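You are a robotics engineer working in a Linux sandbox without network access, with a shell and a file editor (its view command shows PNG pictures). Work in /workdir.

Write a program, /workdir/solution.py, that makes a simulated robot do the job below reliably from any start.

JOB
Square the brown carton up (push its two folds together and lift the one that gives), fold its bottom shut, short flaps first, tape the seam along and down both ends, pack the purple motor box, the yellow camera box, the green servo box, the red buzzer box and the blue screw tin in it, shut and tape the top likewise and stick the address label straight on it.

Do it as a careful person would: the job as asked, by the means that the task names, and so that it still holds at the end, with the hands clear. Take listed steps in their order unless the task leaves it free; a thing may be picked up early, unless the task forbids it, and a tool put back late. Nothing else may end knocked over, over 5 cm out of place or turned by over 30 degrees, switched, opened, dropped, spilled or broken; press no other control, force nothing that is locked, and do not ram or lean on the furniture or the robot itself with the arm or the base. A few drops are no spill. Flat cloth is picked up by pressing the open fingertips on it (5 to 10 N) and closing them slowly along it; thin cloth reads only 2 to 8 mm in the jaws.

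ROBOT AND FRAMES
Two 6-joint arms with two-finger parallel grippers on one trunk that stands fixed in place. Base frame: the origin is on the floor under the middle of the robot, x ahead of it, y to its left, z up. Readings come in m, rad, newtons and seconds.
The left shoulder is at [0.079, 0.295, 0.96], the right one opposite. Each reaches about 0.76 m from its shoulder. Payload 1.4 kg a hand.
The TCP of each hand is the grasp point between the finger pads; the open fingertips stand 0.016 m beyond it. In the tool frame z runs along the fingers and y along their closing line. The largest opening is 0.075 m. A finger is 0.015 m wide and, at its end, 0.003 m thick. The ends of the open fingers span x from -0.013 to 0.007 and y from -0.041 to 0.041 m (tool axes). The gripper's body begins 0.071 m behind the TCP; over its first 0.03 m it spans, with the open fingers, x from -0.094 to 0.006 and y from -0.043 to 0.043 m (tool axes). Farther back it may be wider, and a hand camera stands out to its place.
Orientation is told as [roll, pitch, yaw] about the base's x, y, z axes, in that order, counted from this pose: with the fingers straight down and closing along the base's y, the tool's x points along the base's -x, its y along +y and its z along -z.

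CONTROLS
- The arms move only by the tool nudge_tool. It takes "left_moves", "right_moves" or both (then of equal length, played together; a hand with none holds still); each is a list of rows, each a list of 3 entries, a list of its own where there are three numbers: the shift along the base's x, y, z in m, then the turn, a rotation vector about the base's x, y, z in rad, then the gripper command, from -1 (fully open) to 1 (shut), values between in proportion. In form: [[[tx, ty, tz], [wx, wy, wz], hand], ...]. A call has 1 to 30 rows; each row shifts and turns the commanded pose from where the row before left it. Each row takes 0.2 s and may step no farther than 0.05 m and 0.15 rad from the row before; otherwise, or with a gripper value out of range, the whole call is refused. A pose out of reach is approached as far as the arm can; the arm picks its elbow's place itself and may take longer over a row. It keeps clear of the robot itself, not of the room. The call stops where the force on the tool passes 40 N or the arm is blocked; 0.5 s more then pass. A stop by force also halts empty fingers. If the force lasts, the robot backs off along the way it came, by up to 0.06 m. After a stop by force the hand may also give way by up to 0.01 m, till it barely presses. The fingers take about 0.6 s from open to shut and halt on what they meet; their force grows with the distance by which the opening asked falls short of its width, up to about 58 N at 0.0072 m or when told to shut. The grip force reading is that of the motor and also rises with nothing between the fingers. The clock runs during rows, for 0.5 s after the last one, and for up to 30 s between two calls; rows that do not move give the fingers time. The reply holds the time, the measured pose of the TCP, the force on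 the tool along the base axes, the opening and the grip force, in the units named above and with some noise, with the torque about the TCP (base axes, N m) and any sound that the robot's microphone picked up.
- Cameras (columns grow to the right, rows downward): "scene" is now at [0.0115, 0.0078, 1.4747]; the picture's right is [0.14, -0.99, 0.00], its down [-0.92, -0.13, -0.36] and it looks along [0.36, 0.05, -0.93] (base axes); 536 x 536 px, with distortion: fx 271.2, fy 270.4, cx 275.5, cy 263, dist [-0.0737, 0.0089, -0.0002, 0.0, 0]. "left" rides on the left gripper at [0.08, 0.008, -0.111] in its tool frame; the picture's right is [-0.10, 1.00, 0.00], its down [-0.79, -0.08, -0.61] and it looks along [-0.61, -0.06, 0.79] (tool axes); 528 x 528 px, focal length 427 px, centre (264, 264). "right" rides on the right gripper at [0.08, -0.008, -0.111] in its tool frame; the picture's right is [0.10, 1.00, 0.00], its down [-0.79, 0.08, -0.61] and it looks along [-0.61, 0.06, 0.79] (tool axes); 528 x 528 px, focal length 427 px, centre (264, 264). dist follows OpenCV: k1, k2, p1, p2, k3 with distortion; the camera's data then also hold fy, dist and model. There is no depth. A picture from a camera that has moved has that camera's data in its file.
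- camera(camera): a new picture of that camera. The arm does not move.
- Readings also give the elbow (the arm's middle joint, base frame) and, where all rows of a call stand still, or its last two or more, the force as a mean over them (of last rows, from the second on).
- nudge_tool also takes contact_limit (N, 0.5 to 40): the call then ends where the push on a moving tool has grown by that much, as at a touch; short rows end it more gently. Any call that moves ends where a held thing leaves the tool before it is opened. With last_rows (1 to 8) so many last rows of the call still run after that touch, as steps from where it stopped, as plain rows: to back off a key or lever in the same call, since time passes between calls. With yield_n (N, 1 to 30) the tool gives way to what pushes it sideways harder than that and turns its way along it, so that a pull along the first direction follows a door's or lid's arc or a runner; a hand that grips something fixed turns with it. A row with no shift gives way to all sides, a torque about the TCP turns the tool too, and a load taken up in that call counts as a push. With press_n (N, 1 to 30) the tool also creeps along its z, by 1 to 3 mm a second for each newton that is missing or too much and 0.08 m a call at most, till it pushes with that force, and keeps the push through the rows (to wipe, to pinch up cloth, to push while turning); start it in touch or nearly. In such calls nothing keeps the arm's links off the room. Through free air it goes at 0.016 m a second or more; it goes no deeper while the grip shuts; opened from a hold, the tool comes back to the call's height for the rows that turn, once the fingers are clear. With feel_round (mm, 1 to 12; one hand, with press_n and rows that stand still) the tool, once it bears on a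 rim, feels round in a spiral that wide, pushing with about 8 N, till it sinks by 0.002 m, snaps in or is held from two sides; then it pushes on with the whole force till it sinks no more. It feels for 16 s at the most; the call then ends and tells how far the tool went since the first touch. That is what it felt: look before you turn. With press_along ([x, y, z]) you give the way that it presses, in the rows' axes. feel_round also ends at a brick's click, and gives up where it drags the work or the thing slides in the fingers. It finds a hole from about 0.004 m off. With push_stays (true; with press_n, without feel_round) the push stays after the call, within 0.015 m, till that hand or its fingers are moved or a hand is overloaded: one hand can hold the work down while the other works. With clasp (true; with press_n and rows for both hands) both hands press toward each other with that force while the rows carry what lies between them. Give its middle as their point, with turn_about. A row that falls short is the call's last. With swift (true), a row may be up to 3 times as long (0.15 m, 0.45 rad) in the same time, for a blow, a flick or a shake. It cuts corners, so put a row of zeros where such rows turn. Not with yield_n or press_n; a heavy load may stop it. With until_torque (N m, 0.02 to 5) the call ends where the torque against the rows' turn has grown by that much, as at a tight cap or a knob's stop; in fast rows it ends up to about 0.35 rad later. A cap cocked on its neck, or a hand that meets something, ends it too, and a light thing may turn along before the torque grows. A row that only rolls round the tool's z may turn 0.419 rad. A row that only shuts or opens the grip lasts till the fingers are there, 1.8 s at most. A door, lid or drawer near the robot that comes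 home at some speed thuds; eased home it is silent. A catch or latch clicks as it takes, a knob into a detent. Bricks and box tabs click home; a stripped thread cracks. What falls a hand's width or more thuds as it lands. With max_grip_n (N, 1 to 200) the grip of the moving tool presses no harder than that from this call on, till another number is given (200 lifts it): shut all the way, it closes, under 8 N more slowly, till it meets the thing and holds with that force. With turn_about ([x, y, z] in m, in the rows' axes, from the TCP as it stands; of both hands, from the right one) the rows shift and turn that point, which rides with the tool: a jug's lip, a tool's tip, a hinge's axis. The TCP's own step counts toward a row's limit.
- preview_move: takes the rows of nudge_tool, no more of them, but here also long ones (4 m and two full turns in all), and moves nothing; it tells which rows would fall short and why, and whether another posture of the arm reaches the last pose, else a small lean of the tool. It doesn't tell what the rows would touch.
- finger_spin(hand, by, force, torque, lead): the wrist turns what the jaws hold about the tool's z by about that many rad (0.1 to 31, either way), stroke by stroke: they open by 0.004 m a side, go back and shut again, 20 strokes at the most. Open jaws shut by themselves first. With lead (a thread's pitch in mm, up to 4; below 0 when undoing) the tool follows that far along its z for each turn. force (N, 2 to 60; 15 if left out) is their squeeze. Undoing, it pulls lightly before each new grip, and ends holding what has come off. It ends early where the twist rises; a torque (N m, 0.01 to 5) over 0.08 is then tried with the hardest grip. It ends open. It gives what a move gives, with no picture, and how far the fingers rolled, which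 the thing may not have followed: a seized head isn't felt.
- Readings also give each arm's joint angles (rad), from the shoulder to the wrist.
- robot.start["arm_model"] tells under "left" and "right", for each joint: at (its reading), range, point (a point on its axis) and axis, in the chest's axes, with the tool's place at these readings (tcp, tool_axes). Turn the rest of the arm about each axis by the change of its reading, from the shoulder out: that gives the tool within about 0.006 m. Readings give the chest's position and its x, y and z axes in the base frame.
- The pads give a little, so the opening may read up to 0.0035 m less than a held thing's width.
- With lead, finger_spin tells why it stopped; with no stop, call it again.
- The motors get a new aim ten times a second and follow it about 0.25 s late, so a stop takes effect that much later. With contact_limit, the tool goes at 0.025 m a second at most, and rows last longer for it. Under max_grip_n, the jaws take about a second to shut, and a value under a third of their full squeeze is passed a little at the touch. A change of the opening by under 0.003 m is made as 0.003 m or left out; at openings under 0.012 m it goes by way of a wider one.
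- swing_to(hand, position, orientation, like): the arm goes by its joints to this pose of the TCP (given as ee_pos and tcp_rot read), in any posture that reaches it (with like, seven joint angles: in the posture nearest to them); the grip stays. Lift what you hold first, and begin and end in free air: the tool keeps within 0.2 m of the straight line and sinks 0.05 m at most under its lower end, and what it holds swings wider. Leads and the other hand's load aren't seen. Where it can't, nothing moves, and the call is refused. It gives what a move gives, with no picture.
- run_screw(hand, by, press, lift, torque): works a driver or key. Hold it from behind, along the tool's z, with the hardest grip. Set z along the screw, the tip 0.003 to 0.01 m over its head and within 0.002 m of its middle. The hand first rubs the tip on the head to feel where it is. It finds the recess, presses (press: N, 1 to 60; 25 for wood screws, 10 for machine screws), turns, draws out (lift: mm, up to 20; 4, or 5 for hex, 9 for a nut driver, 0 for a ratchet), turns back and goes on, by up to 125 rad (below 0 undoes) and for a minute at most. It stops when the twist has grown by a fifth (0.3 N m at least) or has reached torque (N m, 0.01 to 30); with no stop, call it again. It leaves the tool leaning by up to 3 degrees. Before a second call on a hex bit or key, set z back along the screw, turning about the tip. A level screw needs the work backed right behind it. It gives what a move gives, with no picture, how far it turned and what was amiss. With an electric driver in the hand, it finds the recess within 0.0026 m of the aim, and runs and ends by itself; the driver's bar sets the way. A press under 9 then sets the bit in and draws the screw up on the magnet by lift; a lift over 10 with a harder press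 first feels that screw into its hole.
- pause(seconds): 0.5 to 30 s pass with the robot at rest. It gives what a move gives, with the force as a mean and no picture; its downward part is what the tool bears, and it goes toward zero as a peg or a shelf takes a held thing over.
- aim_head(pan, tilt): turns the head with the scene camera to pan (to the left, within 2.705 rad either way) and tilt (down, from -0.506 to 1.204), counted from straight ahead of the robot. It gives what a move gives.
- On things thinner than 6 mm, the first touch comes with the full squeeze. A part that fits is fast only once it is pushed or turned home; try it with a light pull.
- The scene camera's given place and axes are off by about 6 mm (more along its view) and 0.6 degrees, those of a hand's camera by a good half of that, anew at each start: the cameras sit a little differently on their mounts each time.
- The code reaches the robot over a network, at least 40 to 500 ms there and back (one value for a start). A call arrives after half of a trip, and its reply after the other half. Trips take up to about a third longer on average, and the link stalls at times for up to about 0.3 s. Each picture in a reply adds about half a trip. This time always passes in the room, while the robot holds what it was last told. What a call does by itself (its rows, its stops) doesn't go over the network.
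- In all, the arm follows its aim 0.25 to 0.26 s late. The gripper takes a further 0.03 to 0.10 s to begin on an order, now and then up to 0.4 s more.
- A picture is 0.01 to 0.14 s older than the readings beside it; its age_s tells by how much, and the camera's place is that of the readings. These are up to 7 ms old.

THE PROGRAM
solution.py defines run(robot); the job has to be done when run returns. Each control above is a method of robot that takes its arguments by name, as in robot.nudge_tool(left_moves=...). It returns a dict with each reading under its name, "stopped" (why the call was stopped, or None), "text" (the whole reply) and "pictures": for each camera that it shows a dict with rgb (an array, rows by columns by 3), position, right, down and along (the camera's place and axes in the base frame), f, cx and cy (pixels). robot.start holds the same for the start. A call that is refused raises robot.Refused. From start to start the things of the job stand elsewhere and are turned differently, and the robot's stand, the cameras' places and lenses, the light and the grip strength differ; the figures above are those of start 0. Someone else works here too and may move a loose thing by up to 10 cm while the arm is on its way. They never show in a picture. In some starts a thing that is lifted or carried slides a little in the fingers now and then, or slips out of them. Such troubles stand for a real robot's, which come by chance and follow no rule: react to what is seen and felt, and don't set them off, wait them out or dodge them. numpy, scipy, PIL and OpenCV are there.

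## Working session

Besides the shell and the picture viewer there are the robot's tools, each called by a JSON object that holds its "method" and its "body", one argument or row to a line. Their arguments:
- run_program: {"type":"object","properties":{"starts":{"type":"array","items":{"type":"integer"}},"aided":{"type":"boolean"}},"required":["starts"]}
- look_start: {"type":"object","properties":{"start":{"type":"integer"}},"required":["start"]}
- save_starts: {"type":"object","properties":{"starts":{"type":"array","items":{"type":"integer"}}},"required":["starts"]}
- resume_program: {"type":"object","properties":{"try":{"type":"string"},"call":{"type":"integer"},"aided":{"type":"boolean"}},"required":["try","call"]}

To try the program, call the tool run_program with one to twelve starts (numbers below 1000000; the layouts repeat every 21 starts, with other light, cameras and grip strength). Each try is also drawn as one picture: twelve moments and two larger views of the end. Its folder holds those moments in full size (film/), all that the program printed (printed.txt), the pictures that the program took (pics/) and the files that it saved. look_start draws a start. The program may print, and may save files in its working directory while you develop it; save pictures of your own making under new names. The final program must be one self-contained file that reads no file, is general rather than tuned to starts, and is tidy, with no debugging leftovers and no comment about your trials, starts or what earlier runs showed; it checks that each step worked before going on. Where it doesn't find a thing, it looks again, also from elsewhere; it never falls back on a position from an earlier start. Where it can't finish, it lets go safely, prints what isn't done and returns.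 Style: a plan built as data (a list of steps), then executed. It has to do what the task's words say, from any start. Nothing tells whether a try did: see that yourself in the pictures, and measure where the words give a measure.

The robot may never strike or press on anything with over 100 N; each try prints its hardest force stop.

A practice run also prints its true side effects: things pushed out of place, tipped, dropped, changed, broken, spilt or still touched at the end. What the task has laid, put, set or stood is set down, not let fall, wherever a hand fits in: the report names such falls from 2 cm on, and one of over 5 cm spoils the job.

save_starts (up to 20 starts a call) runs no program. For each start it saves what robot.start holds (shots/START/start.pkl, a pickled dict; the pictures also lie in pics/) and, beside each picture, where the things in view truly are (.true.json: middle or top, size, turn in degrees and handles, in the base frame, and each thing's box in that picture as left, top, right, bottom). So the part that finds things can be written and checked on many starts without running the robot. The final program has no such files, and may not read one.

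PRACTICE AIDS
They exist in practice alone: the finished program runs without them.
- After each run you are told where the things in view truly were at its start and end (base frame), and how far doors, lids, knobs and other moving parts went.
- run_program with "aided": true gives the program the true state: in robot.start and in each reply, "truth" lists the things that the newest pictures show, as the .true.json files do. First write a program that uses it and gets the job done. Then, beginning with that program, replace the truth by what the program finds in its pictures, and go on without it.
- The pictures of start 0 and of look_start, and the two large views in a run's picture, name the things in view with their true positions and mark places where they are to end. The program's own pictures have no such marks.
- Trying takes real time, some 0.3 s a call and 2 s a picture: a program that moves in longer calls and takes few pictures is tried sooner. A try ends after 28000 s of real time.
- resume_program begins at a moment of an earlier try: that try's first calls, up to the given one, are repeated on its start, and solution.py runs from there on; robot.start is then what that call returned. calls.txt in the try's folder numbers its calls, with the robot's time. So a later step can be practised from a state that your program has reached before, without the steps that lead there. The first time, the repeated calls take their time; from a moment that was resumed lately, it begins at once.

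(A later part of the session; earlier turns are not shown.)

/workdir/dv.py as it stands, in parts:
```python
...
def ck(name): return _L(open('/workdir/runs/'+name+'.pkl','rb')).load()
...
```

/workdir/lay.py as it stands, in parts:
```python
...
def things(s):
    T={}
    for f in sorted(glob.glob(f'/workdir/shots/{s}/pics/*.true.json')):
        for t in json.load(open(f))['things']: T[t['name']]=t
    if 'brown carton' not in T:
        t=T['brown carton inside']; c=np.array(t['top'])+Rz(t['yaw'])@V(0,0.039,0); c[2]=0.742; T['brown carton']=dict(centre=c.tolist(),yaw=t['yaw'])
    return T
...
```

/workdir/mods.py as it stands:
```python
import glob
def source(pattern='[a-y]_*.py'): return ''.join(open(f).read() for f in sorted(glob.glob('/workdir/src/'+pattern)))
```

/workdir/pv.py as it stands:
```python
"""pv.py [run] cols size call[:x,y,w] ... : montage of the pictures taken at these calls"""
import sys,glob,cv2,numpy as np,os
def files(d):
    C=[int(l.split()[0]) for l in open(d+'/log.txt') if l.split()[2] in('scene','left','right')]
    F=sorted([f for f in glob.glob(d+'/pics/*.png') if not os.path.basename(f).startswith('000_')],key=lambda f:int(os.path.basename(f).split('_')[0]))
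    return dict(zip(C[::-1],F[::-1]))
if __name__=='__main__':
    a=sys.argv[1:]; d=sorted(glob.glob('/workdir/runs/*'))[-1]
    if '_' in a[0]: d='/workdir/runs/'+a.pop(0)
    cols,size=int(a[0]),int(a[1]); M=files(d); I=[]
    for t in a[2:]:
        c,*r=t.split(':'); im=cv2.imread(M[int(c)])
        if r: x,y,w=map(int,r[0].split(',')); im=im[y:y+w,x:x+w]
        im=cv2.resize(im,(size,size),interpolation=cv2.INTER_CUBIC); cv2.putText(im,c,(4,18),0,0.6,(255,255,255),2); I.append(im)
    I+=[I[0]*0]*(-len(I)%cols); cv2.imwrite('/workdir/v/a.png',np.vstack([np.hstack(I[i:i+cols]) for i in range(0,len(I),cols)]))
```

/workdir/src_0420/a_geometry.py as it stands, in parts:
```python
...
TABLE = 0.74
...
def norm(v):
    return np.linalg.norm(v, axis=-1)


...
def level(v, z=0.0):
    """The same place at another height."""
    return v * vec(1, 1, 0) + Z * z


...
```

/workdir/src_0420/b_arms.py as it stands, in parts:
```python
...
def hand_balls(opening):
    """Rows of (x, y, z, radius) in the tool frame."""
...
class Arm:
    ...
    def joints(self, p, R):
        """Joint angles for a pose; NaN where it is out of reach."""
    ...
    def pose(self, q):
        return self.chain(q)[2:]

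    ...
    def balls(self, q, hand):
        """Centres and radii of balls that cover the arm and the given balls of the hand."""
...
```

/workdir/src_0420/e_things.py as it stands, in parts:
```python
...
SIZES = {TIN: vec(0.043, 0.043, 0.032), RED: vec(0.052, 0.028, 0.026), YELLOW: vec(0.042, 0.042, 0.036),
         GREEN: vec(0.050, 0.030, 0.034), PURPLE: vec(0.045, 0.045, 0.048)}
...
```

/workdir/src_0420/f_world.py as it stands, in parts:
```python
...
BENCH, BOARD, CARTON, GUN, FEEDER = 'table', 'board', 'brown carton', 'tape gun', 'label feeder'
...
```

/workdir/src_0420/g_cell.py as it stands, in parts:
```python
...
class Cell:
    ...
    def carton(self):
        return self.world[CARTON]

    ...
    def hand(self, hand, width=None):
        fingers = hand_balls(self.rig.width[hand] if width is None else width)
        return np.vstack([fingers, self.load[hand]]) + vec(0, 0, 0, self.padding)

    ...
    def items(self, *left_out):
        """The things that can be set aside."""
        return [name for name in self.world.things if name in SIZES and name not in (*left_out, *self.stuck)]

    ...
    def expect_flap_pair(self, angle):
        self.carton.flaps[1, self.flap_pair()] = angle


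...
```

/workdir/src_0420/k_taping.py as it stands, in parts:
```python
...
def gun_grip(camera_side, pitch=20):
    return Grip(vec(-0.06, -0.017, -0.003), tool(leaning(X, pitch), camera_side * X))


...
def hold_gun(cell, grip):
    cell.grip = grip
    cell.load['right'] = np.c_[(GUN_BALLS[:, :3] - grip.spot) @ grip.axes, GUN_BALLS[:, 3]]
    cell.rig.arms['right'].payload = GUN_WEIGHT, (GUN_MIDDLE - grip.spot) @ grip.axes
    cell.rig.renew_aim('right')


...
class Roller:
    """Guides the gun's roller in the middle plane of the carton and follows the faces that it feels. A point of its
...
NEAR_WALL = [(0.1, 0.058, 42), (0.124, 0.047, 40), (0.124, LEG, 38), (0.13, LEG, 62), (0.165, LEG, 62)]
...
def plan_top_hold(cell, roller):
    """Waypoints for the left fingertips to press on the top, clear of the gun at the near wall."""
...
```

View /workdir/v/a.png

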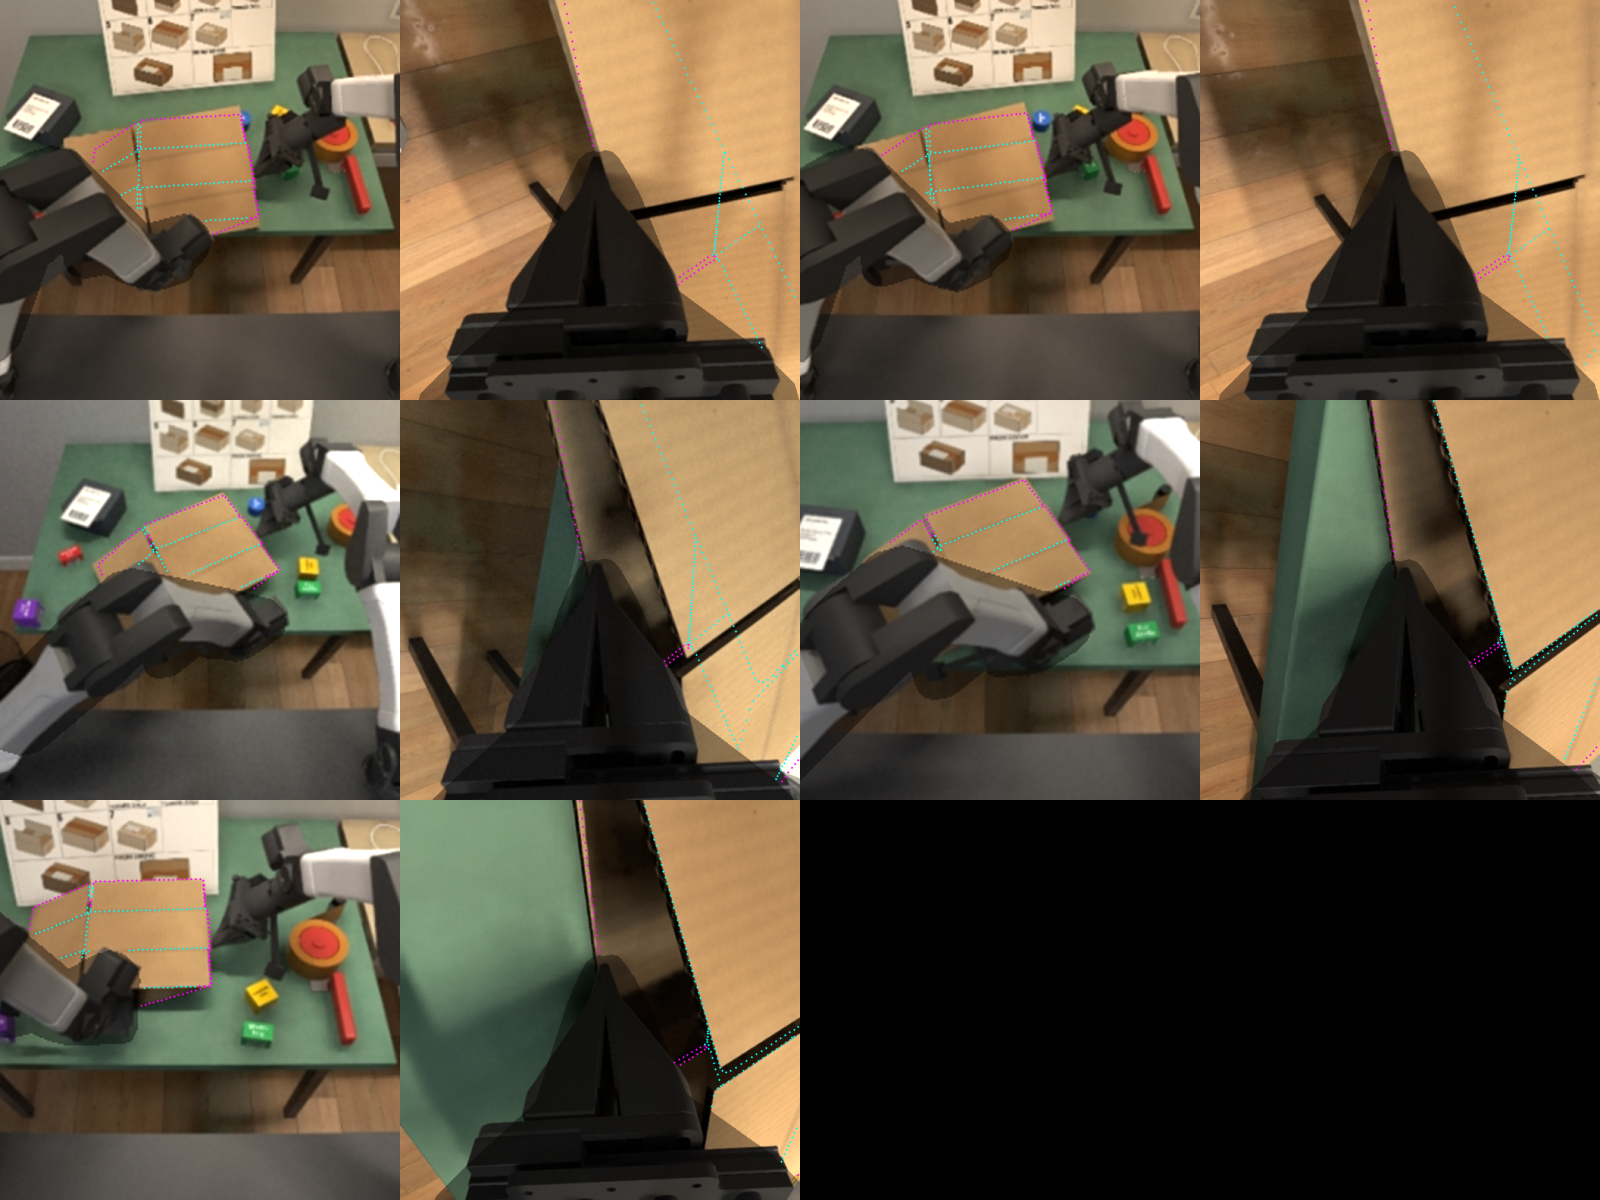

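```bash
cd /workdir && for s in 13 11 14; do echo == $s; grep -n "\[16\]\|\[17\]\|\[18\]" runs/094_start$s/printed.txt; a=$(grep "^\[16\]" runs/094_start$s/printed.txt | sed 's/.* c\([0-9]*\) .*/\1/'); b=$(grep "^\[17\]" runs/094_start$s/printed.txt | sed 's/^\[17\] c\([0-9]*\) .*/\1/'); a=$(grep "^\[16\]" runs/094_start$s/printed.txt | sed 's/^\[16\] c\([0-9]*\) .*/\1/'); sed -n "$((a+1)),${b}p" runs/094_start$s/log.txt | sed 's/ [a-z_]*:[0-9]*\/[a-z_]*:[0-9]*//' | cut -c1-120; done; tail -30 runs/094_start13/printed.txt | cut -c1-200
```

```text
== 13
67:[16] c654 1048s cpu1 pack the purple motor : mine 0.441,0.028,92 sk88 fl[  2 -28  -2 -31] | true 0.435,0.028,0.787,-88 up1.00 FT-1 BT1 LT-31 RT-31 BW93 RW87 LW87 FB90
70:[17] c677 1102s cpu2 fold the top's short f: mine 0.441,0.028,91 sk87 fl[ 0 80 -2 82] | true 0.435,0.027,0.787,-88 up1.00 RT77 FT-1 LT83 RW87 LW87
73:[18] c688 1124s cpu1 turn the carton for ta: mine 0.452,0.002,155 sk87 fl[ 0 76 -1 81] | true 0.449,0.002,0.788,-23 up1.00 FT-1 RT77
655 1052 16 lF[3 2 3] o56.7 337.3,419.2,293.7  
656 0 scene   
657 1057 18 lF[1 1 2] o0.0 430.2,215.8,118.3 rF[ 0 -1  2] o0.0 447.3,-160.1,121.8  
658 0 scene   
659 1058 1 lF[-1  0  1] o0.0 430.4,215.5,118.2 rF[1 0 2] o0.0 447.7,-159.9,121.7  
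660 1059 3 lF[ 5  1 -1] o0.0 432.7,192.3,115.2 rF[ 1 -1  0] o0.0 447.1,-136.4,117.1  
661 1060 2 lF[ 0  0 -2] o0.0 433.3,179.1,124.7 rF[ 0 -1 -1] o0.0 446.7,-123.9,122.7  
662 1061 2 lF[ 0  1 -3] o0.0 434.9,169.7,131.7 rF[ 3  0 -2] o0.0 445.6,-112.2,131.6  
663 1062 2 lF[ 0  1 -4] o0.0 436.0,156.5,137.2 rF[ 0 -2 -3] o0.0 445.0,-100.5,136.0  
664 1063 2 lF[ 4  3 -1] o0.0 436.1,145.3,135.8 rF[-1 -3 -3] o0.0 444.4,-90.2,137.4  
665 1064 2 lF[-3  2 -1] o0.0 437.6,130.8,136.7 rF[-2 -3 -1] o0.0 443.4,-74.2,137.1  
666 1065 2 lF[-5  4  2] o0.0 437.7,118.6,133.1 rF[-4 -3  1] o0.0 442.4,-63.2,133.7  
667 1066 2 lF[-6  4  3] o0.0 438.6,107.4,125.6 rF[-4 -5  4] o0.0 441.5,-51.0,125.9  
668 1067 2 lF[-4  4  5] o0.0 439.2,98.6,115.7 rF[-6 -4  4] o0.0 441.2,-42.3,115.4  
669 1068 2 lF[-5  2  6] o0.0 439.8,93.5,103.1 rF[-6 -3  5] o0.0 440.7,-36.7,102.9  
670 1069 2 lF[-4  3  6] o0.0 440.0,92.3,89.1 rF[-5 -3  4] o0.0 441.1,-36.1,89.5  
671 1070 2 lF[-4  0  5] o0.0 445.9,89.3,78.1 rF[-4 -1  4] o0.0 444.3,-34.5,77.0  
672 1071 3 lF[ 0 -2  5] o0.0 442.7,95.3,65.4 rF[-1  3  6] o0.0 443.8,-39.6,64.9  
673 1072 2 lF[ 0 -5  8] o0.0 446.1,91.4,59.1 rF[-1  3  5] o0.0 443.9,-41.9,55.1  
674 1094 pause   
675 1098 12 lF[ 1  0 -2] o0.0 438.0,135.2,147.7 rF[ 1  1 -2] o0.0 444.2,-80.1,150.8  
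676 1102 17 lF[ 1  0 -1] o0.0 341.9,420.3,294.1 rF[ 3 -2  2] o0.0 341.7,-420.4,298.6  
677 0 scene   
== 11
85:[16] c565 1100s cpu3 pack the purple motor : mine 0.440,0.022,91 sk87 fl[  2 -27  -1 -33] | true 0.446,0.023,0.787,-88 up1.00 BT1 LT-32 RT-30 BW93 RW87 LW87 FB90
88:[17] c588 1161s cpu2 fold the top's short f: mine 0.440,0.022,90 sk87 fl[ 1 89  0 83] | true 0.446,0.023,0.787,-89 up1.00 RT83 LT83 RW87 LW87
91:[18] c599 1185s cpu1 turn the carton for ta: mine 0.480,-0.000,155 sk87 fl[ 0 84  0 81] | true 0.487,0.001,0.788,-23 up1.00 
566 1105 16 lF[1 1 1] o56.7 343.1,420.6,294.6  
567 0 scene   
568 1111 18 lF[-1  0  2] o0.0 431.8,209.4,118.6 rF[-5  1  0] o0.0 443.6,-165.0,119.3  
569 0 scene   
570 1112 1 lF[1 0 2] o0.0 431.8,209.4,118.5 rF[-3  0  0] o0.0 443.9,-164.6,119.6  
571 1114 3 lF[4 2 0] o0.0 433.5,185.7,113.5 rF[-5  0  0] o0.0 446.9,-142.5,117.2  
572 1115 3 lF[ 1  1 -2] o0.0 434.0,174.2,123.0 rF[ 5 -1 -1] o0.0 445.7,-131.3,122.8  
573 1117 2 lF[ 0  1 -3] o0.0 434.9,162.7,131.3 rF[ 0  0 -4] o0.0 444.6,-119.4,131.6  
574 1118 2 lF[ 0  1 -3] o0.0 436.2,150.2,136.3 rF[ 7 -2 -1] o0.0 442.5,-107.3,137.0  
575 1119 2 lF[-2  2 -2] o0.0 437.0,140.8,137.2 rF[ 0 -2 -2] o0.0 441.6,-95.7,135.9  
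576 1121 2 lF[-3  3  0] o0.0 437.7,125.7,136.5 rF[ 1 -2  0] o0.0 439.4,-80.7,136.4  
577 1122 2 lF[-5  3  2] o0.0 439.4,112.6,133.3 rF[-5 -3  2] o0.0 440.8,-69.0,134.8  
578 1123 2 lF[-2  3  5] o0.0 439.9,100.8,125.8 rF[-5 -4  4] o0.0 440.2,-56.4,125.7  
579 1124 2 lF[-6  4  6] o0.0 440.6,92.0,114.6 rF[-5 -2  7] o0.0 439.7,-48.4,115.7  
580 1126 2 lF[-5  2  6] o0.0 441.2,87.4,103.0 rF[-5 -2  5] o0.0 439.7,-43.7,103.8  
581 1127 2 lF[-1  1  6] o0.0 441.1,86.3,90.4 rF[-1 -1  6] o0.0 439.3,-42.1,90.0  
582 1128 2 lF[-4  0  5] o0.0 443.2,84.6,76.7 rF[-1  1  6] o0.0 439.4,-41.3,78.1  
583 1129 2 lF[ 0 -2  4] o0.0 442.8,91.0,64.8 rF[-1  2  4] o0.0 439.6,-47.4,64.0  
584 1130 2 lF[-1 -4  5] o0.0 443.3,92.6,55.8 rF[-1  3  6] o0.0 441.0,-48.8,54.9  
585 1153 pause   
586 1157 12 lF[ 2  0 -2] o0.0 440.8,129.0,145.6 rF[ 5  2 -1] o0.0 445.1,-84.8,150.1  
587 1161 17 lF[2 1 1] o0.0 343.4,419.3,292.9 rF[ 2 -2  1] o0.0 341.8,-420.9,298.2  
588 0 scene   
== 14
63:[16] c538 898s cpu2 pack the purple motor : mine 0.443,0.052,93 sk88 fl[  2 -29  -2 -27] | true 0.434,0.051,0.787,-86 up1.00 FT-1 BT1 LT-30 RT-31 BW93 RW87 LW87 FB90
66:[17] c561 953s cpu2 fold the top's short f: mine 0.443,0.050,93 sk87 fl[ 0 87 -1 82] | true 0.436,0.049,0.788,-86 up1.00 RT83 FT-1 RW87 RB90
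69:[18] c572 974s cpu1 turn the carton for ta: mine 0.457,0.002,156 sk87 fl[ 0 82 -1 80] | true 0.450,0.002,0.788,-23 up1.00 FT-1 RT83
539 902 15 lF[4 2 3] o56.8 336.8,419.8,292.4  
540 0 scene   
541 907 18 lF[-2  0  3] o0.0 427.0,239.6,119.7 rF[-3  1  0] o0.0 452.2,-133.2,123.7  
542 0 scene   
543 908 1 lF[-2  0  1] o0.0 427.0,239.5,119.4 rF[-5  1  1] o0.0 454.4,-132.9,124.1  
544 909 4 lF[ 4  2 -1] o0.0 430.5,213.7,115.3 rF[0 0 2] o0.0 455.0,-111.5,119.6  
545 910 3 lF[ 1  0 -2] o0.0 432.0,201.8,125.8 rF[ 4  1 -2] o0.0 451.8,-97.1,123.7  
546 911 2 lF[ 1  2 -4] o0.0 432.4,190.5,132.5 rF[ 3 -1 -3] o0.0 450.5,-87.8,131.9  
547 912 2 lF[ 0  2 -3] o0.0 433.6,177.5,136.7 rF[ 1 -2 -2] o0.0 449.1,-75.5,136.5  
548 913 2 lF[-2  2 -2] o0.0 436.5,166.1,137.6 rF[ 1 -2 -1] o0.0 448.9,-64.2,138.7  
549 914 2 lF[-1  2 -1] o0.0 436.8,153.4,134.3 rF[-4 -4  0] o0.0 448.8,-49.4,137.8  
550 915 2 lF[-6  3  2] o0.0 437.0,141.3,131.6 rF[-5 -4  2] o0.0 446.9,-39.1,130.5  
551 917 2 lF[-4  3  4] o0.0 438.3,130.5,123.7 rF[-6 -6  3] o0.0 446.0,-28.8,123.5  
552 918 2 lF[-3  1  6] o0.0 439.4,122.4,114.2 rF[-5 -5  5] o0.0 445.1,-20.5,113.9  
553 919 2 lF[-5  2  6] o0.0 440.1,117.5,101.7 rF[-6 -4  5] o0.0 444.6,-15.2,101.8  
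554 920 2 lF[-5  2  4] o0.0 440.2,115.8,89.1 rF[-1 -4  7] o0.0 444.0,-13.7,89.2  
555 921 2 lF[-2  0  4] o0.0 449.4,113.2,79.0 rF[-2  0  5] o0.0 447.9,-5.9,79.1  
556 922 3 lF[ 1 -3  4] o0.0 443.0,119.0,64.9 rF[-1  2  4] o0.0 445.7,-16.7,63.7  
557 923 2 lF[ 1 -4  5] o0.0 443.0,121.8,54.6 rF[-1  3  5] o0.0 446.7,-19.4,55.1  
558 946 pause   
559 949 12 lF[ 1  0 -3] o0.0 438.2,160.0,145.3 rF[ 5  2 -1] o0.0 451.1,-54.6,150.6  
560 953 18 lF[1 1 0] o0.0 341.4,421.7,293.9 rF[ 3 -2  1] o0.0 341.4,-418.1,297.8  
561 0 scene   
   see 593 mine 0.439,0.028,91 sk88 fl[  2 -28  -2 -31] | true 0.433,0.027,0.787,-89 up1.00 RT-31 LT-31 FT-1 RW87 LW87
[14] c612 986s cpu2 pack the green servo b: mine 0.439,0.028,91 sk88 fl[  2 -28  -2 -31] | true 0.433,0.028,0.787,-88 up1.00 BT1 FT-1 RT-31 LT-31 BW93 RW87 RB90 BB90 FB90
   see 614 mine 0.439,0.028,91 sk88 fl[  2 -28  -2 -31] | true 0.433,0.027,0.787,-89 up1.00 RT-31 LT-31 FT-1 RW87 LW87
[15] c633 1017s cpu2 pack the yellow camera: mine 0.439,0.028,91 sk88 fl[  2 -28  -2 -31] | true 0.435,0.029,0.787,-88 up1.00 BT1 FT-1 LT-31 RT-31 BW93 RW87 LW87 BB90
   see 635 mine 0.441,0.028,92 sk88 fl[  2 -28  -2 -31] | true 0.435,0.028,0.787,-88 up1.00 RT-31 LT-31 FT-1 RW87 LW87
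[16] c654 1048s cpu1 pack the purple motor : mine 0.441,0.028,92 sk88 fl[  2 -28  -2 -31] | true 0.435,0.028,0.787,-88 up1.00 FT-1 BT1 LT-31 RT-31 BW93 RW87 LW87 FB90
   see 656 mine 0.441,0.028,92 sk88 fl[  2 -29  -2 -31] | true 0.435,0.028,0.787,-88 up1.00 RT-31 LT-31 FT-1 RW87 LW87
   see 677 mine 0.441,0.028,91 sk87 fl[ 0 80 -2 82] | true 0.435,0.027,0.787,-88 up1.00 RT77 FT-1 LT83 RW87 LW87
[17] c677 1102s cpu2 fold the top's short f: mine 0.441,0.028,91 sk87 fl[ 0 80 -2 82] | true 0.435,0.027,0.787,-88 up1.00 RT77 FT-1 LT83 RW87 LW87
   see 677 mine 0.441,0.028,91 sk87 fl[ 0 78 -2 82] | true 0.435,0.027,0.787,-88 up1.00 RT77 FT-1 LT83 RW87 LW87
   see 688 mine 0.452,0.002,155 sk87 fl[ 0 76 -1 81] | true 0.449,0.002,0.788,-23 up1.00 FT-1 RT77
[18] c688 1124s cpu1 turn the carton for ta: mine 0.452,0.002,155 sk87 fl[ 0 76 -1 81] | true 0.449,0.002,0.788,-23 up1.00 FT-1 RT77
   see 688 mine 0.452,0.002,155 sk87 fl[ 0 75 -1 81] | true 0.449,0.002,0.788,-23 up1.00 FT-1 RT77
   ! 698 ['fold_long_flaps:1912', 'sweep_flap_pair:1890'] stopped in row 3 (right hand): the force on the tool passed its limit  
   T 698 a move was stopped in row 3 (right hand): the force on the tool passed ['fold_long_flaps:1912', 'sweep_flap_pair:1890', 'go:532']
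fold the top's long flaps: a move was stopped in row 3 (right hand): the force on the tool passed its limit at 40 N (the readings are from after the stop); the commanded pose is now the measured one
   see 703 mine 0.450,-0.002,157 sk89 fl[ 1 75  7 81] | true 0.446,-0.002,0.788,-22 up1.00 FT7 BT1 RT77
   ! 713 ['fold_long_flaps:1912', 'sweep_flap_pair:1890'] stopped in row 3 (right hand): the force on the tool passed its limit  
   T 713 a move was stopped in row 3 (right hand): the force on the tool passed ['fold_long_flaps:1912', 'sweep_flap_pair:1890', 'go:532']
fold the top's long flaps: a move was stopped in row 3 (right hand): the force on the tool passed its limit at 43 N (the readings are from after the stop); the commanded pose is now the measured one
   see 718 mine 0.452,-0.007,157 sk89 fl[ 1 75  7 80] | true 0.448,-0.007,0.788,-22 up1.00 FT7 BT1 RT77
   ! 728 ['fold_long_flaps:1912', 'sweep_flap_pair:1890'] stopped in row 3 (right hand): the force on the tool passed its limit  
   T 728 a move was stopped in row 3 (right hand): the force on the tool passed ['fold_long_flaps:1912', 'sweep_flap_pair:1890', 'go:532']
fold the top's long flaps: a move was stopped in row 3 (right hand): the force on the tool passed its limit at 43 N (the readings are from after the stop); the commanded pose is now the measured one
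   see 733 mine 0.452,-0.010,157 sk89 fl[ 1 75  7 81] | true 0.448,-0.011,0.788,-22 up1.00 FT7 BT1
   ! 743 ['fold_long_flaps:1912', 'sweep_flap_pair:1890'] stopped in row 3 (right hand): the force on the tool passed its limit  
   T 743 a move was stopped in row 3 (right hand): the force on the tool passed ['fold_long_flaps:1912', 'sweep_flap_pair:1890', 'go:532']
fold the top's long flaps: a move was stopped in row 3 (right hand): the force on the tool passed its limit at 43 N (the readings are from after the stop); the commanded pose is now the measured one
[19] c747 1210s cpu4 fold the top's long fl: mine 0.452,-0.010,157 sk89 fl[ 1 75  7 81] | true 0.447,-0.010,0.787,-22 up1.00 BT1 FT7 RT77 LT82 BW91 RW89 BB90 FB90
FAILED a move was stopped in row 3 (right hand): the force on the tool passed its limit at 43 N (the readings are from after the stop); the commanded pose is now the measured one
```

```bash
cd /workdir && cat > t.py <<'E'
from dv import *
import glob,re
for run,c in (('094_start13','s16'),('094_start13','s17'),('094_start11','s16'),('094_start14','s16'),('094_start14','s14'),('094_start14','s15')):
    cell,n,T=ck(f'{run}/{c}'); W=[np.array(T[k]['centre']) for k in T if k.startswith('brown carton') and k.endswith('wall')]
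    mid=np.mean(W,0); print(run,c,len(W),mid,cell.carton.place)
    for k in SIZES: print('   ',k,((np.array(T[k]['centre'])-level(mid,TABLE))*1000).round(),T[k].get('yaw'),{q:v for q,v in T[k].items() if q in('tilt','size')})
E
python t.py; python pv.py 094_start13 3 500 656:190,170,170 677:190,170,170 653
```

```text
094_start13 s16 3 [0.4603 0.0297 0.787 ] [ 0.4409  0.0279 91.9044]
    blue screw tin [-30.  86.  23.] 112.0 {'size': [0.044, 0.044, 0.032], 'tilt': 0}
    red buzzer box [-19. -71.  20.] 5.0 {'size': [0.052, 0.028, 0.026], 'tilt': 0}
    yellow camera box [  6. -14.  22.] -87.0 {'size': [0.042, 0.042, 0.036], 'tilt': 0}
    green servo box [ 5. 33. 24.] 93.0 {'size': [0.05, 0.03, 0.034], 'tilt': 6}
    purple motor box [-53.  -9.  28.] -177.0 {'size': [0.045, 0.045, 0.048], 'tilt': 0}
094_start13 s17 3 [0.4603 0.0297 0.787 ] [ 0.4406  0.0283 91.3463]
    blue screw tin [-30.  86.  23.] 112.0 {'size': [0.044, 0.044, 0.032], 'tilt': 0}
    red buzzer box [-19. -72.  20.] 5.0 {'size': [0.052, 0.028, 0.026], 'tilt': 0}
    yellow camera box [  6. -14.  21.] -87.0 {'size': [0.042, 0.042, 0.036], 'tilt': 0}
    green servo box [ 5. 33. 24.] 93.0 {'size': [0.05, 0.03, 0.034], 'tilt': 3}
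    purple motor box [-53.  -9.  27.] -177.0 {'size': [0.045, 0.045, 0.048], 'tilt': 0}
094_start11 s16 3 [0.4717 0.0247 0.787 ] [ 0.4397  0.0219 90.8999]
    blue screw tin [-32.  84.  23.] 63.0 {'size': [0.044, 0.044, 0.032], 'tilt': 0}
    red buzzer box [-23. -75.  20.] -176.0 {'size': [0.052, 0.028, 0.026], 'tilt': 0}
    yellow camera box [  3. -11.  22.] -176.0 {'size': [0.042, 0.042, 0.036], 'tilt': 0}
    green servo box [ 0. 28. 23.] -176.0 {'size': [0.05, 0.03, 0.034], 'tilt': 11}
    purple motor box [-55. -13.  28.] 93.0 {'size': [0.045, 0.045, 0.048], 'tilt': 0}
094_start14 s16 3 [0.4593 0.0533 0.787 ] [ 0.4427  0.0516 93.3484]
    blue screw tin [-35.  86.  23.] 139.0 {'size': [0.044, 0.044, 0.032], 'tilt': 0}
    red buzzer box [-14. -75.  20.] 5.0 {'size': [0.052, 0.028, 0.026], 'tilt': 0}
    yellow camera box [ 10. -19.  26.] 96.0 {'size': [0.042, 0.042, 0.036], 'tilt': 97}
    green servo box [-0. 28. 23.] 4.0 {'size': [0.05, 0.03, 0.034], 'tilt': 10}
    purple motor box [-51. -10.  28.] 6.0 {'size': [0.045, 0.045, 0.048], 'tilt': 0}
094_start14 s14 3 [0.4607 0.0253 0.787 ] [ 0.4432  0.0237 91.5663]
    blue screw tin [-33.  86.  23.] 137.0 {'size': [0.044, 0.044, 0.032], 'tilt': 0}
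    red buzzer box [-17. -70.  20.] 5.0 {'size': [0.052, 0.028, 0.026], 'tilt': 0}
    yellow camera box [ -55. -224.   18.] -74.0 {'size': [0.042, 0.042, 0.036], 'tilt': 0}
    green servo box [ 0. 28. 23.] 2.0 {'size': [0.05, 0.03, 0.034], 'tilt': 10}
    purple motor box [-116.  461.   24.] 123.0 {'size': [0.045, 0.045, 0.048], 'tilt': 0}
094_start14 s15 3 [0.4607 0.044  0.787 ] [ 0.4444  0.0239 91.8789]
    blue screw tin [-37.  95.  23.] 139.0 {'size': [0.044, 0.044, 0.032], 'tilt': 0}
    red buzzer box [-16. -66.  20.] 5.0 {'size': [0.052, 0.028, 0.026], 'tilt': 0}
    yellow camera box [ -1. -10.  26.] 97.0 {'size': [0.042, 0.042, 0.036], 'tilt': 96}
    green servo box [-2. 37. 23.] 4.0 {'size': [0.05, 0.03, 0.034], 'tilt': 10}
    purple motor box [-116.  442.   24.] 123.0 {'size': [0.045, 0.045, 0.048], 'tilt': 0}
```

View /workdir/v/a.png

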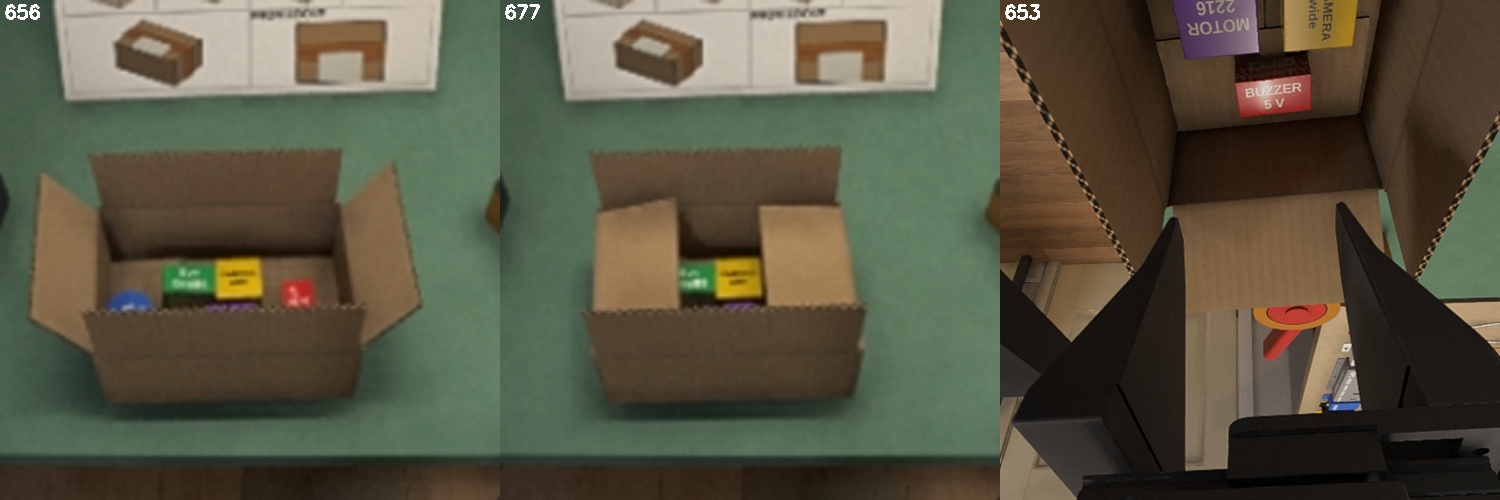

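```bash
cd /workdir && sed -n 496,519p runs/094_start14/log.txt | cut -c1-220; sed -n 278,292p runs/094_start11/log.txt | cut -c1-260
```

```text
496 0 scene pack:2197   
497 836 20 park:1292/travel:1270 rF[ 3 -2  2] o61.1 340.6,-423.1,297.0  
498 0 scene pack:2187/look:1341   
499 841 19 pick:2037/travel:1270 rF[3 0 1] o61.1 409.8,-191.0,71.1  
500 0 right pick:2038/confirm:1363   
501 0 scene pick:2038/confirm:1363   
502 843 3 pick:2039/follow:539 rF[ 0 -2  5] o61.0 414.8,-185.0,45.0  
503 844 3 pick:2039/follow:539 rF[0 0 2] o61.1 411.8,-187.3,9.6  
504 845 1 pick:2039/follow:539 rF[-4  0  2] o61.1 417.2,-187.0,10.2  
505 848 4 pack:2195/pick:2041 rF[-2  0  2] o41.6 417.9,-187.0,10.2  
506 849 4 pack:2195/pick:2050 rF[ 1  0 -2] o41.6 416.5,-185.7,68.5  
507 853 17 set_down:2070/travel:1270 rF[-7 -6 -3] o41.6 458.9,21.1,190.8  
508 854 1 pack:2196/set_down:2072 rF[-6 -6 -2] o41.6 458.8,20.5,191.0  
509 855 3 pack:2196/set_down:2072 rF[0 0 2] o41.6 458.3,15.3,148.5  
510 856 3 pack:2196/set_down:2072 rF[-7 -6 -1] o41.6 469.1,18.6,107.2  
511 858 3 pack:2196/set_down:2072 rF[-1  0  1] o41.6 466.0,15.6,64.8  
512 859 2 pack:2196/set_down:2072 rF[-5 -3  0] o41.6 471.7,16.3,40.8  
513 860 2 pack:2196/set_down:2072 rF[-6 -3  8] o41.6 474.1,20.2,27.6  
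514 863 4 pack:2196/set_down:2074 rF[3 3 0] o53.6 473.7,19.7,28.5  
515 866 12 pack:2196/set_down:2076 rF[4 4 0] o53.6 458.8,17.2,179.7  
516 0 right pack:2197   
517 0 scene pack:2197   
518 870 18 park:1292/travel:1270 rF[ 3 -2  3] o53.6 341.4,-421.5,298.2  
519 0 scene pack:2187/look:1341   
278 556 6 tape_seam:2532/run_tape:2500 rF[2 3 3] o21.8 305.6,89.4,345.8  {'heard': 'rip'}
279 557 3 tape_seam:2532/run_tape:2500 rF[1 0 2] o21.8 287.7,97.7,343.0  {'heard': 'rip'}
280 560 6 run_tape:2503/travel:1270 lF[-9  3 -3] o0.0 521.3,15.7,202.8  
281 561 3 tape_seam:2532/run_tape:2505 lF[10 -4  2] o0.0 515.0,18.1,175.3  
282 562 2 tape_seam:2532/run_tape:2507 lF[-8  5 -2] o0.0 523.0,12.0,172.4  
283 565 10 tape_seam:2532/run_tape:2508 lF[-3  1  7] o0.0 521.0,15.1,168.1  
284 566 3 tape_seam:2532/run_tape:2509 rF[ 1 -1  2] o21.8 271.4,105.1,336.1  
285 568 4 tape_seam:2532/run_tape:2510 rF[ 0 -4 -6] o21.8 273.3,106.4,341.7  {'right hand out of reach, approached as far as the arm can': 'row 4 (row 4: the arm would meet the other arm; short by 0.006 m and 0.017 rad)'}
286 569 4 let_go_safely:2660 lF[-9  4 -4] o0.0 501.2,31.3,174.7  {'left hand out of reach, approached as far as the arm can': 'row 3 (row 3: the arm would meet the other arm; short by 0.009 m and 0.0 rad)'}
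287 570 4 let_go_safely:2660 rF[-1 -4 -5] o21.8 273.2,106.7,342.1  {'right hand out of reach, approached as far as the arm can': 'row 1 (row 1: the arm would meet the other arm; short by 0.01 m and 0.0 rad)'}
288 575 17 park:1292/travel:1270 lF[4 2 2] o0.0 336.7,419.5,292.1  
289 583 30 lay_gun:2308/travel:1270 rF[-8  1 -7] o21.8 596.9,-332.5,254.2  {'heard': 'snap'}
290 587 17 lay_gun:2308/travel:1270 rF[-8  5 -5] o21.8 525.3,-501.0,123.5  
291 0 right lay_gun:2311/measure_grip:2257   
292 0 scene lay_gun:2311/measure_grip:2257   
```

```bash
cd /workdir && python pv.py 094_start14 5 320 495 496:190,170,200 501:190,170,200 517:190,170,200 519:190,170,200 516; sed -n 478,496p runs/094_start14/log.txt | cut -c1-220;
```

```text
478 808 18 pick:2037/travel:1270 rF[0 1 2] o70.0 663.3,-100.5,73.1  
479 0 right pick:2038/confirm:1363   
480 0 scene pick:2038/confirm:1363   
481 809 3 pick:2039/follow:539 rF[-4  0  2] o70.0 661.9,-103.9,42.1  
482 811 3 pick:2039/follow:539 rF[0 0 2] o70.0 663.1,-107.2,12.3  
483 811 1 pick:2039/follow:539 rF[-10  -3   2] o70.0 664.0,-106.1,9.5  
484 814 4 pack:2195/pick:2041 rF[0 0 2] o49.1 665.0,-106.8,8.9  
485 816 4 pack:2195/pick:2050 rF[ 1  0 -3] o49.1 664.4,-104.4,65.9  
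486 820 18 set_down:2070/travel:1270 rF[-7 -6 -3] o49.1 454.8,66.2,188.2  
487 821 1 pack:2196/set_down:2072 rF[-3 -3 -1] o49.1 455.2,65.6,188.2  
488 822 3 pack:2196/set_down:2072 rF[-7 -5 -1] o49.1 455.6,64.2,143.7  
489 823 3 pack:2196/set_down:2072 rF[-8 -6 -2] o49.1 462.7,65.7,102.7  
490 824 3 pack:2196/set_down:2072 rF[-1 -1  2] o49.1 461.1,61.3,61.9  
491 826 2 pack:2196/set_down:2072 rF[-7 -5  1] o49.1 466.1,62.5,34.0  
492 826 2 pack:2196/set_down:2072 rF[-8 -7  2] o49.1 469.5,65.0,21.3  
493 828 4 pack:2196/set_down:2074 rF[-1  0  1] o61.1 472.1,67.3,20.6  
494 831 12 pack:2196/set_down:2076 rF[4 4 0] o61.1 458.7,69.2,182.2  
495 0 right pack:2197   
496 0 scene pack:2197   
```

View /workdir/v/a.png

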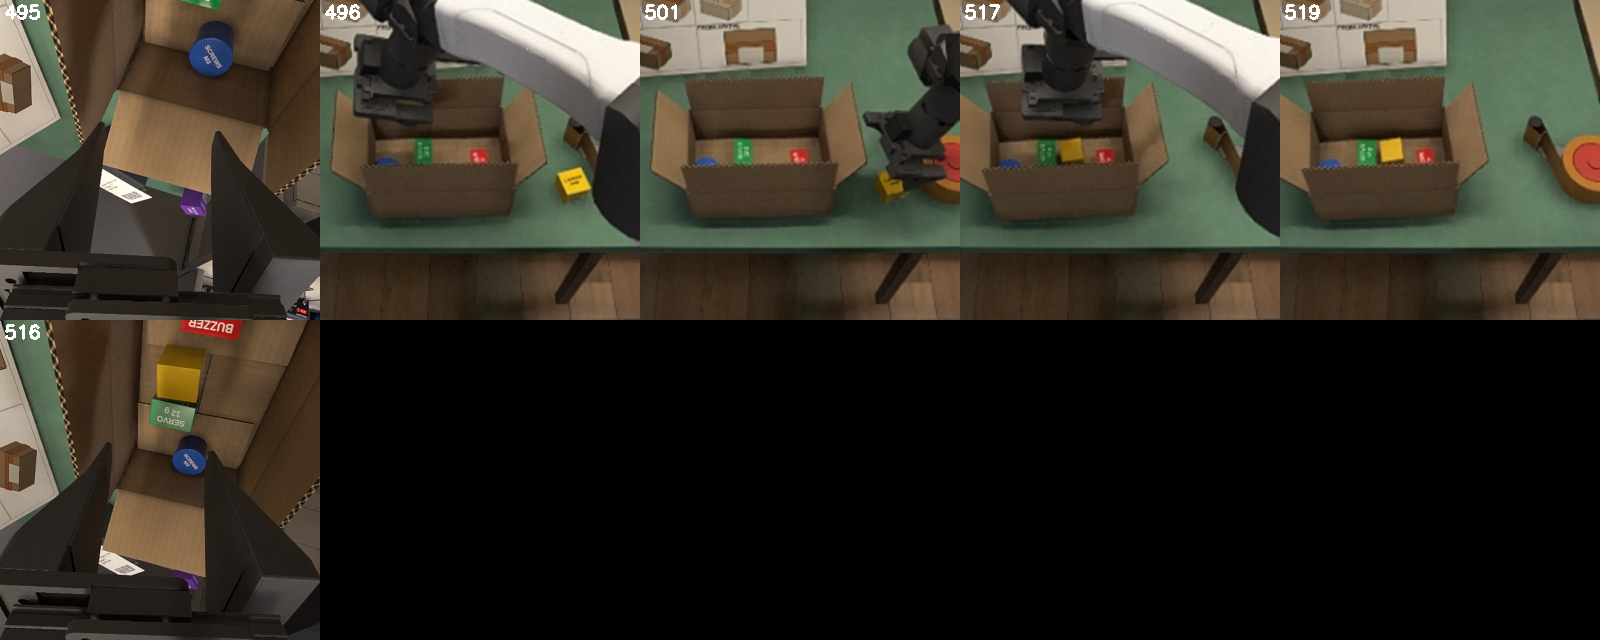

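```bash
cd /workdir && for s in 11 13 14; do grep -A3 "run_tape:2503" runs/094_start$s/log.txt | grep "run_tape:250[38]" | cut -c1-100; done; head -3 runs/094_start11/calls.txt | cut -c1-300; ls runs/094_start11 | grep -v pkl; cat > t.py <<'E'
from dv import *
import dv,glob,re
for run,c in (('094_start11','c228'),('094_start11','c310'),('094_start11','c617'),('094_start13','s7'),('094_start14','s7'),('094_start14','s19')):
    cell,n,T=ck(f'{run}/{c}'); cell.world.things.pop(GUN); hold_gun(cell,gun_grip(1)); cell.expect_flap_pair(90); r=Roller(cell); w=plan_top_hold(cell,r); L,R=cell.rig.arms['left'],cell.rig.arms['right']
    a=L.balls(L.joints(*w[2]),hand_balls(0)); out=[]
    for pt in [(0.103,0.06,41)]+NEAR_WALL:
        b=R.balls(R.joints(*r.pose(*pt)),cell.hand('right')); D=norm(a[0][:,None]-b[0])-a[1][:,None]-b[1]; i,j=np.unravel_index(D.argmin(),D.shape); out.append(f'{D.min()*1000:.0f}({i},{j})')
    print(run,c,w[2][0],w[2][1][:,2],w[2][1][:,0],out,len(a[1]))
E
python t.py
```

```text
280 560 6 run_tape:2503/travel:1270 lF[-9  3 -3] o0.0 521.3,15.7,202.8  
283 565 10 tape_seam:2532/run_tape:2508 lF[-3  1  7] o0.0 521.0,15.1,168.1  
362 712 11 run_tape:2503/travel:1270 lF[ 5 -1  2] o0.0 505.8,27.8,195.4  
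365 717 9 tape_seam:2532/run_tape:2508 lF[ 2  0 16] o0.0 500.4,30.6,166.9  
669 1299 8 run_tape:2503/travel:1270 lF[ 5 -2  0] o0.0 523.3,19.8,125.7  
672 1304 7 tape_seam:2532/run_tape:2508 lF[ 3 -1 11] o0.0 518.7,21.9,93.3  
477 766 12 run_tape:2503/travel:1270 lF[1 0 1] o0.0 501.7,30.0,200.6  
480 770 10 tape_seam:2532/run_tape:2508 lF[ 2  0 17] o0.0 496.8,32.7,169.4  
355 595 8 run_tape:2503/travel:1270 lF[-8  4 -2] o0.0 506.8,13.8,200.1  
358 599 10 tape_seam:2532/run_tape:2508 lF[-2  1 12] o0.0 500.8,15.2,168.0  
660 1095 12 run_tape:2503/travel:1270 lF[ 3 -1  1] o0.0 499.9,24.5,125.3  
663 1099 7 tape_seam:2532/run_tape:2508 lF[-3  2 10] o0.0 497.6,23.2,93.9  
1 1.3 s aim_head
2 4.5 s nudge_tool
3 4.8 s camera
calls.txt
film
film.png
log.txt
pics
printed.txt
solution.py
094_start11 c228 [0.5268 0.0238 0.9223] [ 0.0516 -0.6407 -0.766 ] [-0.0615  0.7636 -0.6428] ['40(2,68)', '40(2,68)', '44(2,68)', '42(1,68)', '53(54,73)', '42(2,68)'] 68
094_start11 c310 [0.5036 0.0393 0.9241] [ 0.0513 -0.4974 -0.866 ] [-0.0889  0.8614 -0.5   ] ['34(2,68)', '32(2,68)', '39(1,68)', '34(1,68)', '38(2,68)', '31(2,68)'] 68
094_start11 c617 [0.5217 0.0261 0.8524] [ 0.0382 -0.3399 -0.9397] [ 0.4308  0.8541 -0.2914] ['34(1,68)', '34(2,68)', '29(1,68)', '50(1,68)', '36(48,73)', '33(2,68)'] 68
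094_start13 s7 [0.5034 0.038  0.9223] [ 0.041  -0.6415 -0.766 ] [-0.0489  0.7645 -0.6428] ['39(2,68)', '39(2,68)', '37(1,68)', '40(1,68)', '53(54,73)', '42(2,68)'] 68
094_start14 s7 [0.498  0.0212 0.9241] [ 0.2059 -0.4556 -0.866 ] [-0.5313  0.6912 -0.4899] ['34(2,68)', '34(2,68)', '41(1,68)', '40(1,68)', '41(54,73)', '37(2,68)'] 68
094_start14 s19 [0.4978 0.0283 0.8524] [ 0.0416 -0.3395 -0.9397] [-0.1142  0.9327 -0.342 ] ['39(1,68)', '40(1,68)', '41(1,68)', '59(0,68)', '44(2,68)', '45(2,68)'] 68
```

```bash
cd /workdir && cat > t.py <<'E'
from dv import *
import dv,glob,re
for run,c in (('094_start11','c228'),('094_start11','c310'),('094_start11','c617'),('094_start13','s7'),('094_start14','s7'),('094_start14','s19')):
    cell,n,T=ck(f'{run}/{c}'); cell.world.things.pop(GUN); hold_gun(cell,gun_grip(1)); cell.expect_flap_pair(90); r=Roller(cell); w=plan_top_hold(cell,r); L,R=cell.rig.arms['left'],cell.rig.arms['right']
    a=L.balls(L.joints(*w[2]),hand_balls(0)); out=[]
    for pt in [(0.103,0.06,41)]+NEAR_WALL:
        b=R.balls(R.joints(*r.pose(*pt)),hand_balls(0.022)); D=norm(a[0][:,None]-b[0])-a[1][:,None]-b[1]; i,j=np.unravel_index(D.argmin(),D.shape); out.append(f'{D.min()*1000:.0f}({i},{j})')
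    print(run,c,out,a[0][2],R.balls(R.joints(*r.pose(0.103,0.06,41)),hand_balls(0.022))[0][[7,8,9,55,56,57]].round(3).tolist())
print(hand_balls(0)[-20:], len(hand_balls(0)))
E
python t.py; grep -rh "meet the other arm" runs/*/printed.txt | cut -c1-200 | sort | uniq | head -20
```

```text
094_start11 c228 ['60(2,33)', '61(2,33)', '56(2,14)', '70(1,39)', '75(2,36)', '64(2,33)'] [0.2654 0.2093 1.1291] [[0.13, -0.069, 1.164], [0.149, 0.001, 1.145], [0.152, 0.014, 1.198], [0.217, 0.038, 1.105], [0.2, 0.046, 1.084], [0.178, 0.035, 1.135]]
094_start11 c310 ['47(2,14)', '48(2,14)', '49(2,14)', '59(1,17)', '62(2,36)', '56(2,33)'] [0.2539 0.2045 1.1385] [[0.113, -0.06, 1.164], [0.126, 0.01, 1.145], [0.128, 0.024, 1.198], [0.193, 0.049, 1.105], [0.177, 0.057, 1.084], [0.155, 0.045, 1.135]]
094_start11 c617 ['53(2,17)', '53(2,20)', '58(1,20)', '67(1,24)', '61(2,43)', '55(2,24)'] [0.2655 0.1798 1.1117] [[0.127, -0.073, 1.091], [0.144, -0.004, 1.072], [0.147, 0.01, 1.125], [0.211, 0.036, 1.032], [0.194, 0.043, 1.011], [0.172, 0.031, 1.062]]
094_start13 s7 ['63(2,17)', '65(2,17)', '58(1,33)', '67(1,20)', '75(2,43)', '70(2,39)'] [0.2437 0.2233 1.1621] [[0.113, -0.049, 1.165], [0.125, 0.021, 1.145], [0.126, 0.036, 1.198], [0.194, 0.058, 1.105], [0.177, 0.066, 1.084], [0.155, 0.055, 1.135]]
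094_start14 s7 ['58(2,17)', '59(2,17)', '57(2,14)', '68(1,20)', '70(2,43)', '65(2,39)'] [0.2394 0.2039 1.1515] [[0.111, -0.067, 1.165], [0.123, 0.003, 1.145], [0.124, 0.018, 1.198], [0.191, 0.041, 1.105], [0.175, 0.049, 1.084], [0.152, 0.037, 1.135]]
094_start14 s19 ['64(2,14)', '63(2,17)', '62(1,14)', '79(1,20)', '68(2,24)', '66(2,24)'] [0.2659 0.1808 1.113 ] [[0.109, -0.076, 1.091], [0.12, -0.005, 1.072], [0.122, 0.009, 1.125], [0.187, 0.035, 1.032], [0.17, 0.042, 1.011], [0.148, 0.03, 1.062]]
[[-0.079 -0.028 -0.086  0.016]
 [-0.079  0.    -0.086  0.016]
 [-0.079  0.028 -0.086  0.016]
 [-0.044 -0.028 -0.086  0.016]
 [-0.044  0.    -0.086  0.016]
 [-0.044  0.028 -0.086  0.016]
 [-0.009 -0.028 -0.086  0.016]
 [-0.009  0.    -0.086  0.016]
 [-0.009  0.028 -0.086  0.016]
 [-0.044  0.    -0.12   0.031]
 [-0.044  0.    -0.15   0.031]
 [-0.044  0.    -0.18   0.031]
 [ 0.     0.    -0.128  0.007]
 [ 0.02   0.    -0.128  0.007]
 [ 0.04   0.    -0.128  0.007]
 [ 0.06   0.    -0.128  0.007]
 [ 0.08  -0.01  -0.128  0.017]
 [ 0.08   0.01  -0.128  0.017]
 [ 0.096 -0.01  -0.116  0.017]
 [ 0.096  0.01  -0.116  0.017]] 58
   ! 285 ['tape_seam:2532', 'run_tape:2510']  ['row 4 (row 4: the arm would meet the other arm; short by 0.006 m and 0.017 rad)']
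   ! 286 ['let_go_safely:2660']  ['row 3 (row 3: the arm would meet the other arm; short by 0.009 m and 0.0 rad)']
   ! 287 ['let_go_safely:2660']  ['row 1 (row 1: the arm would meet the other arm; short by 0.01 m and 0.0 rad)']
  SHORT left hand  row 1 (row 1: the arm would meet the other arm; short by 0.005 m and 0.0 rad)
  SHORT left hand  row 6 (row 6: the arm would meet the other arm; short by 0.004 m and 0.0 rad)
  SHORT right hand row 14 (row 14: the arm would meet the other arm; short by 0.01 m and 0.0 rad)
  SHORT right hand row 4 (row 4: the arm would meet the other arm; short by 0.012 m and 0.0 rad)
  SHORT right hand row 5 (row 5: the arm would meet the other arm; short by 0.005 m and 0.017 rad)
  SHORT right hand row 6 (row 6: the arm would meet the other arm; short by 0.004 m and 0.0 rad)
  SHORT right hand row 6 (row 6: the arm would meet the other arm; short by 0.009 m and 0.0 rad)
```

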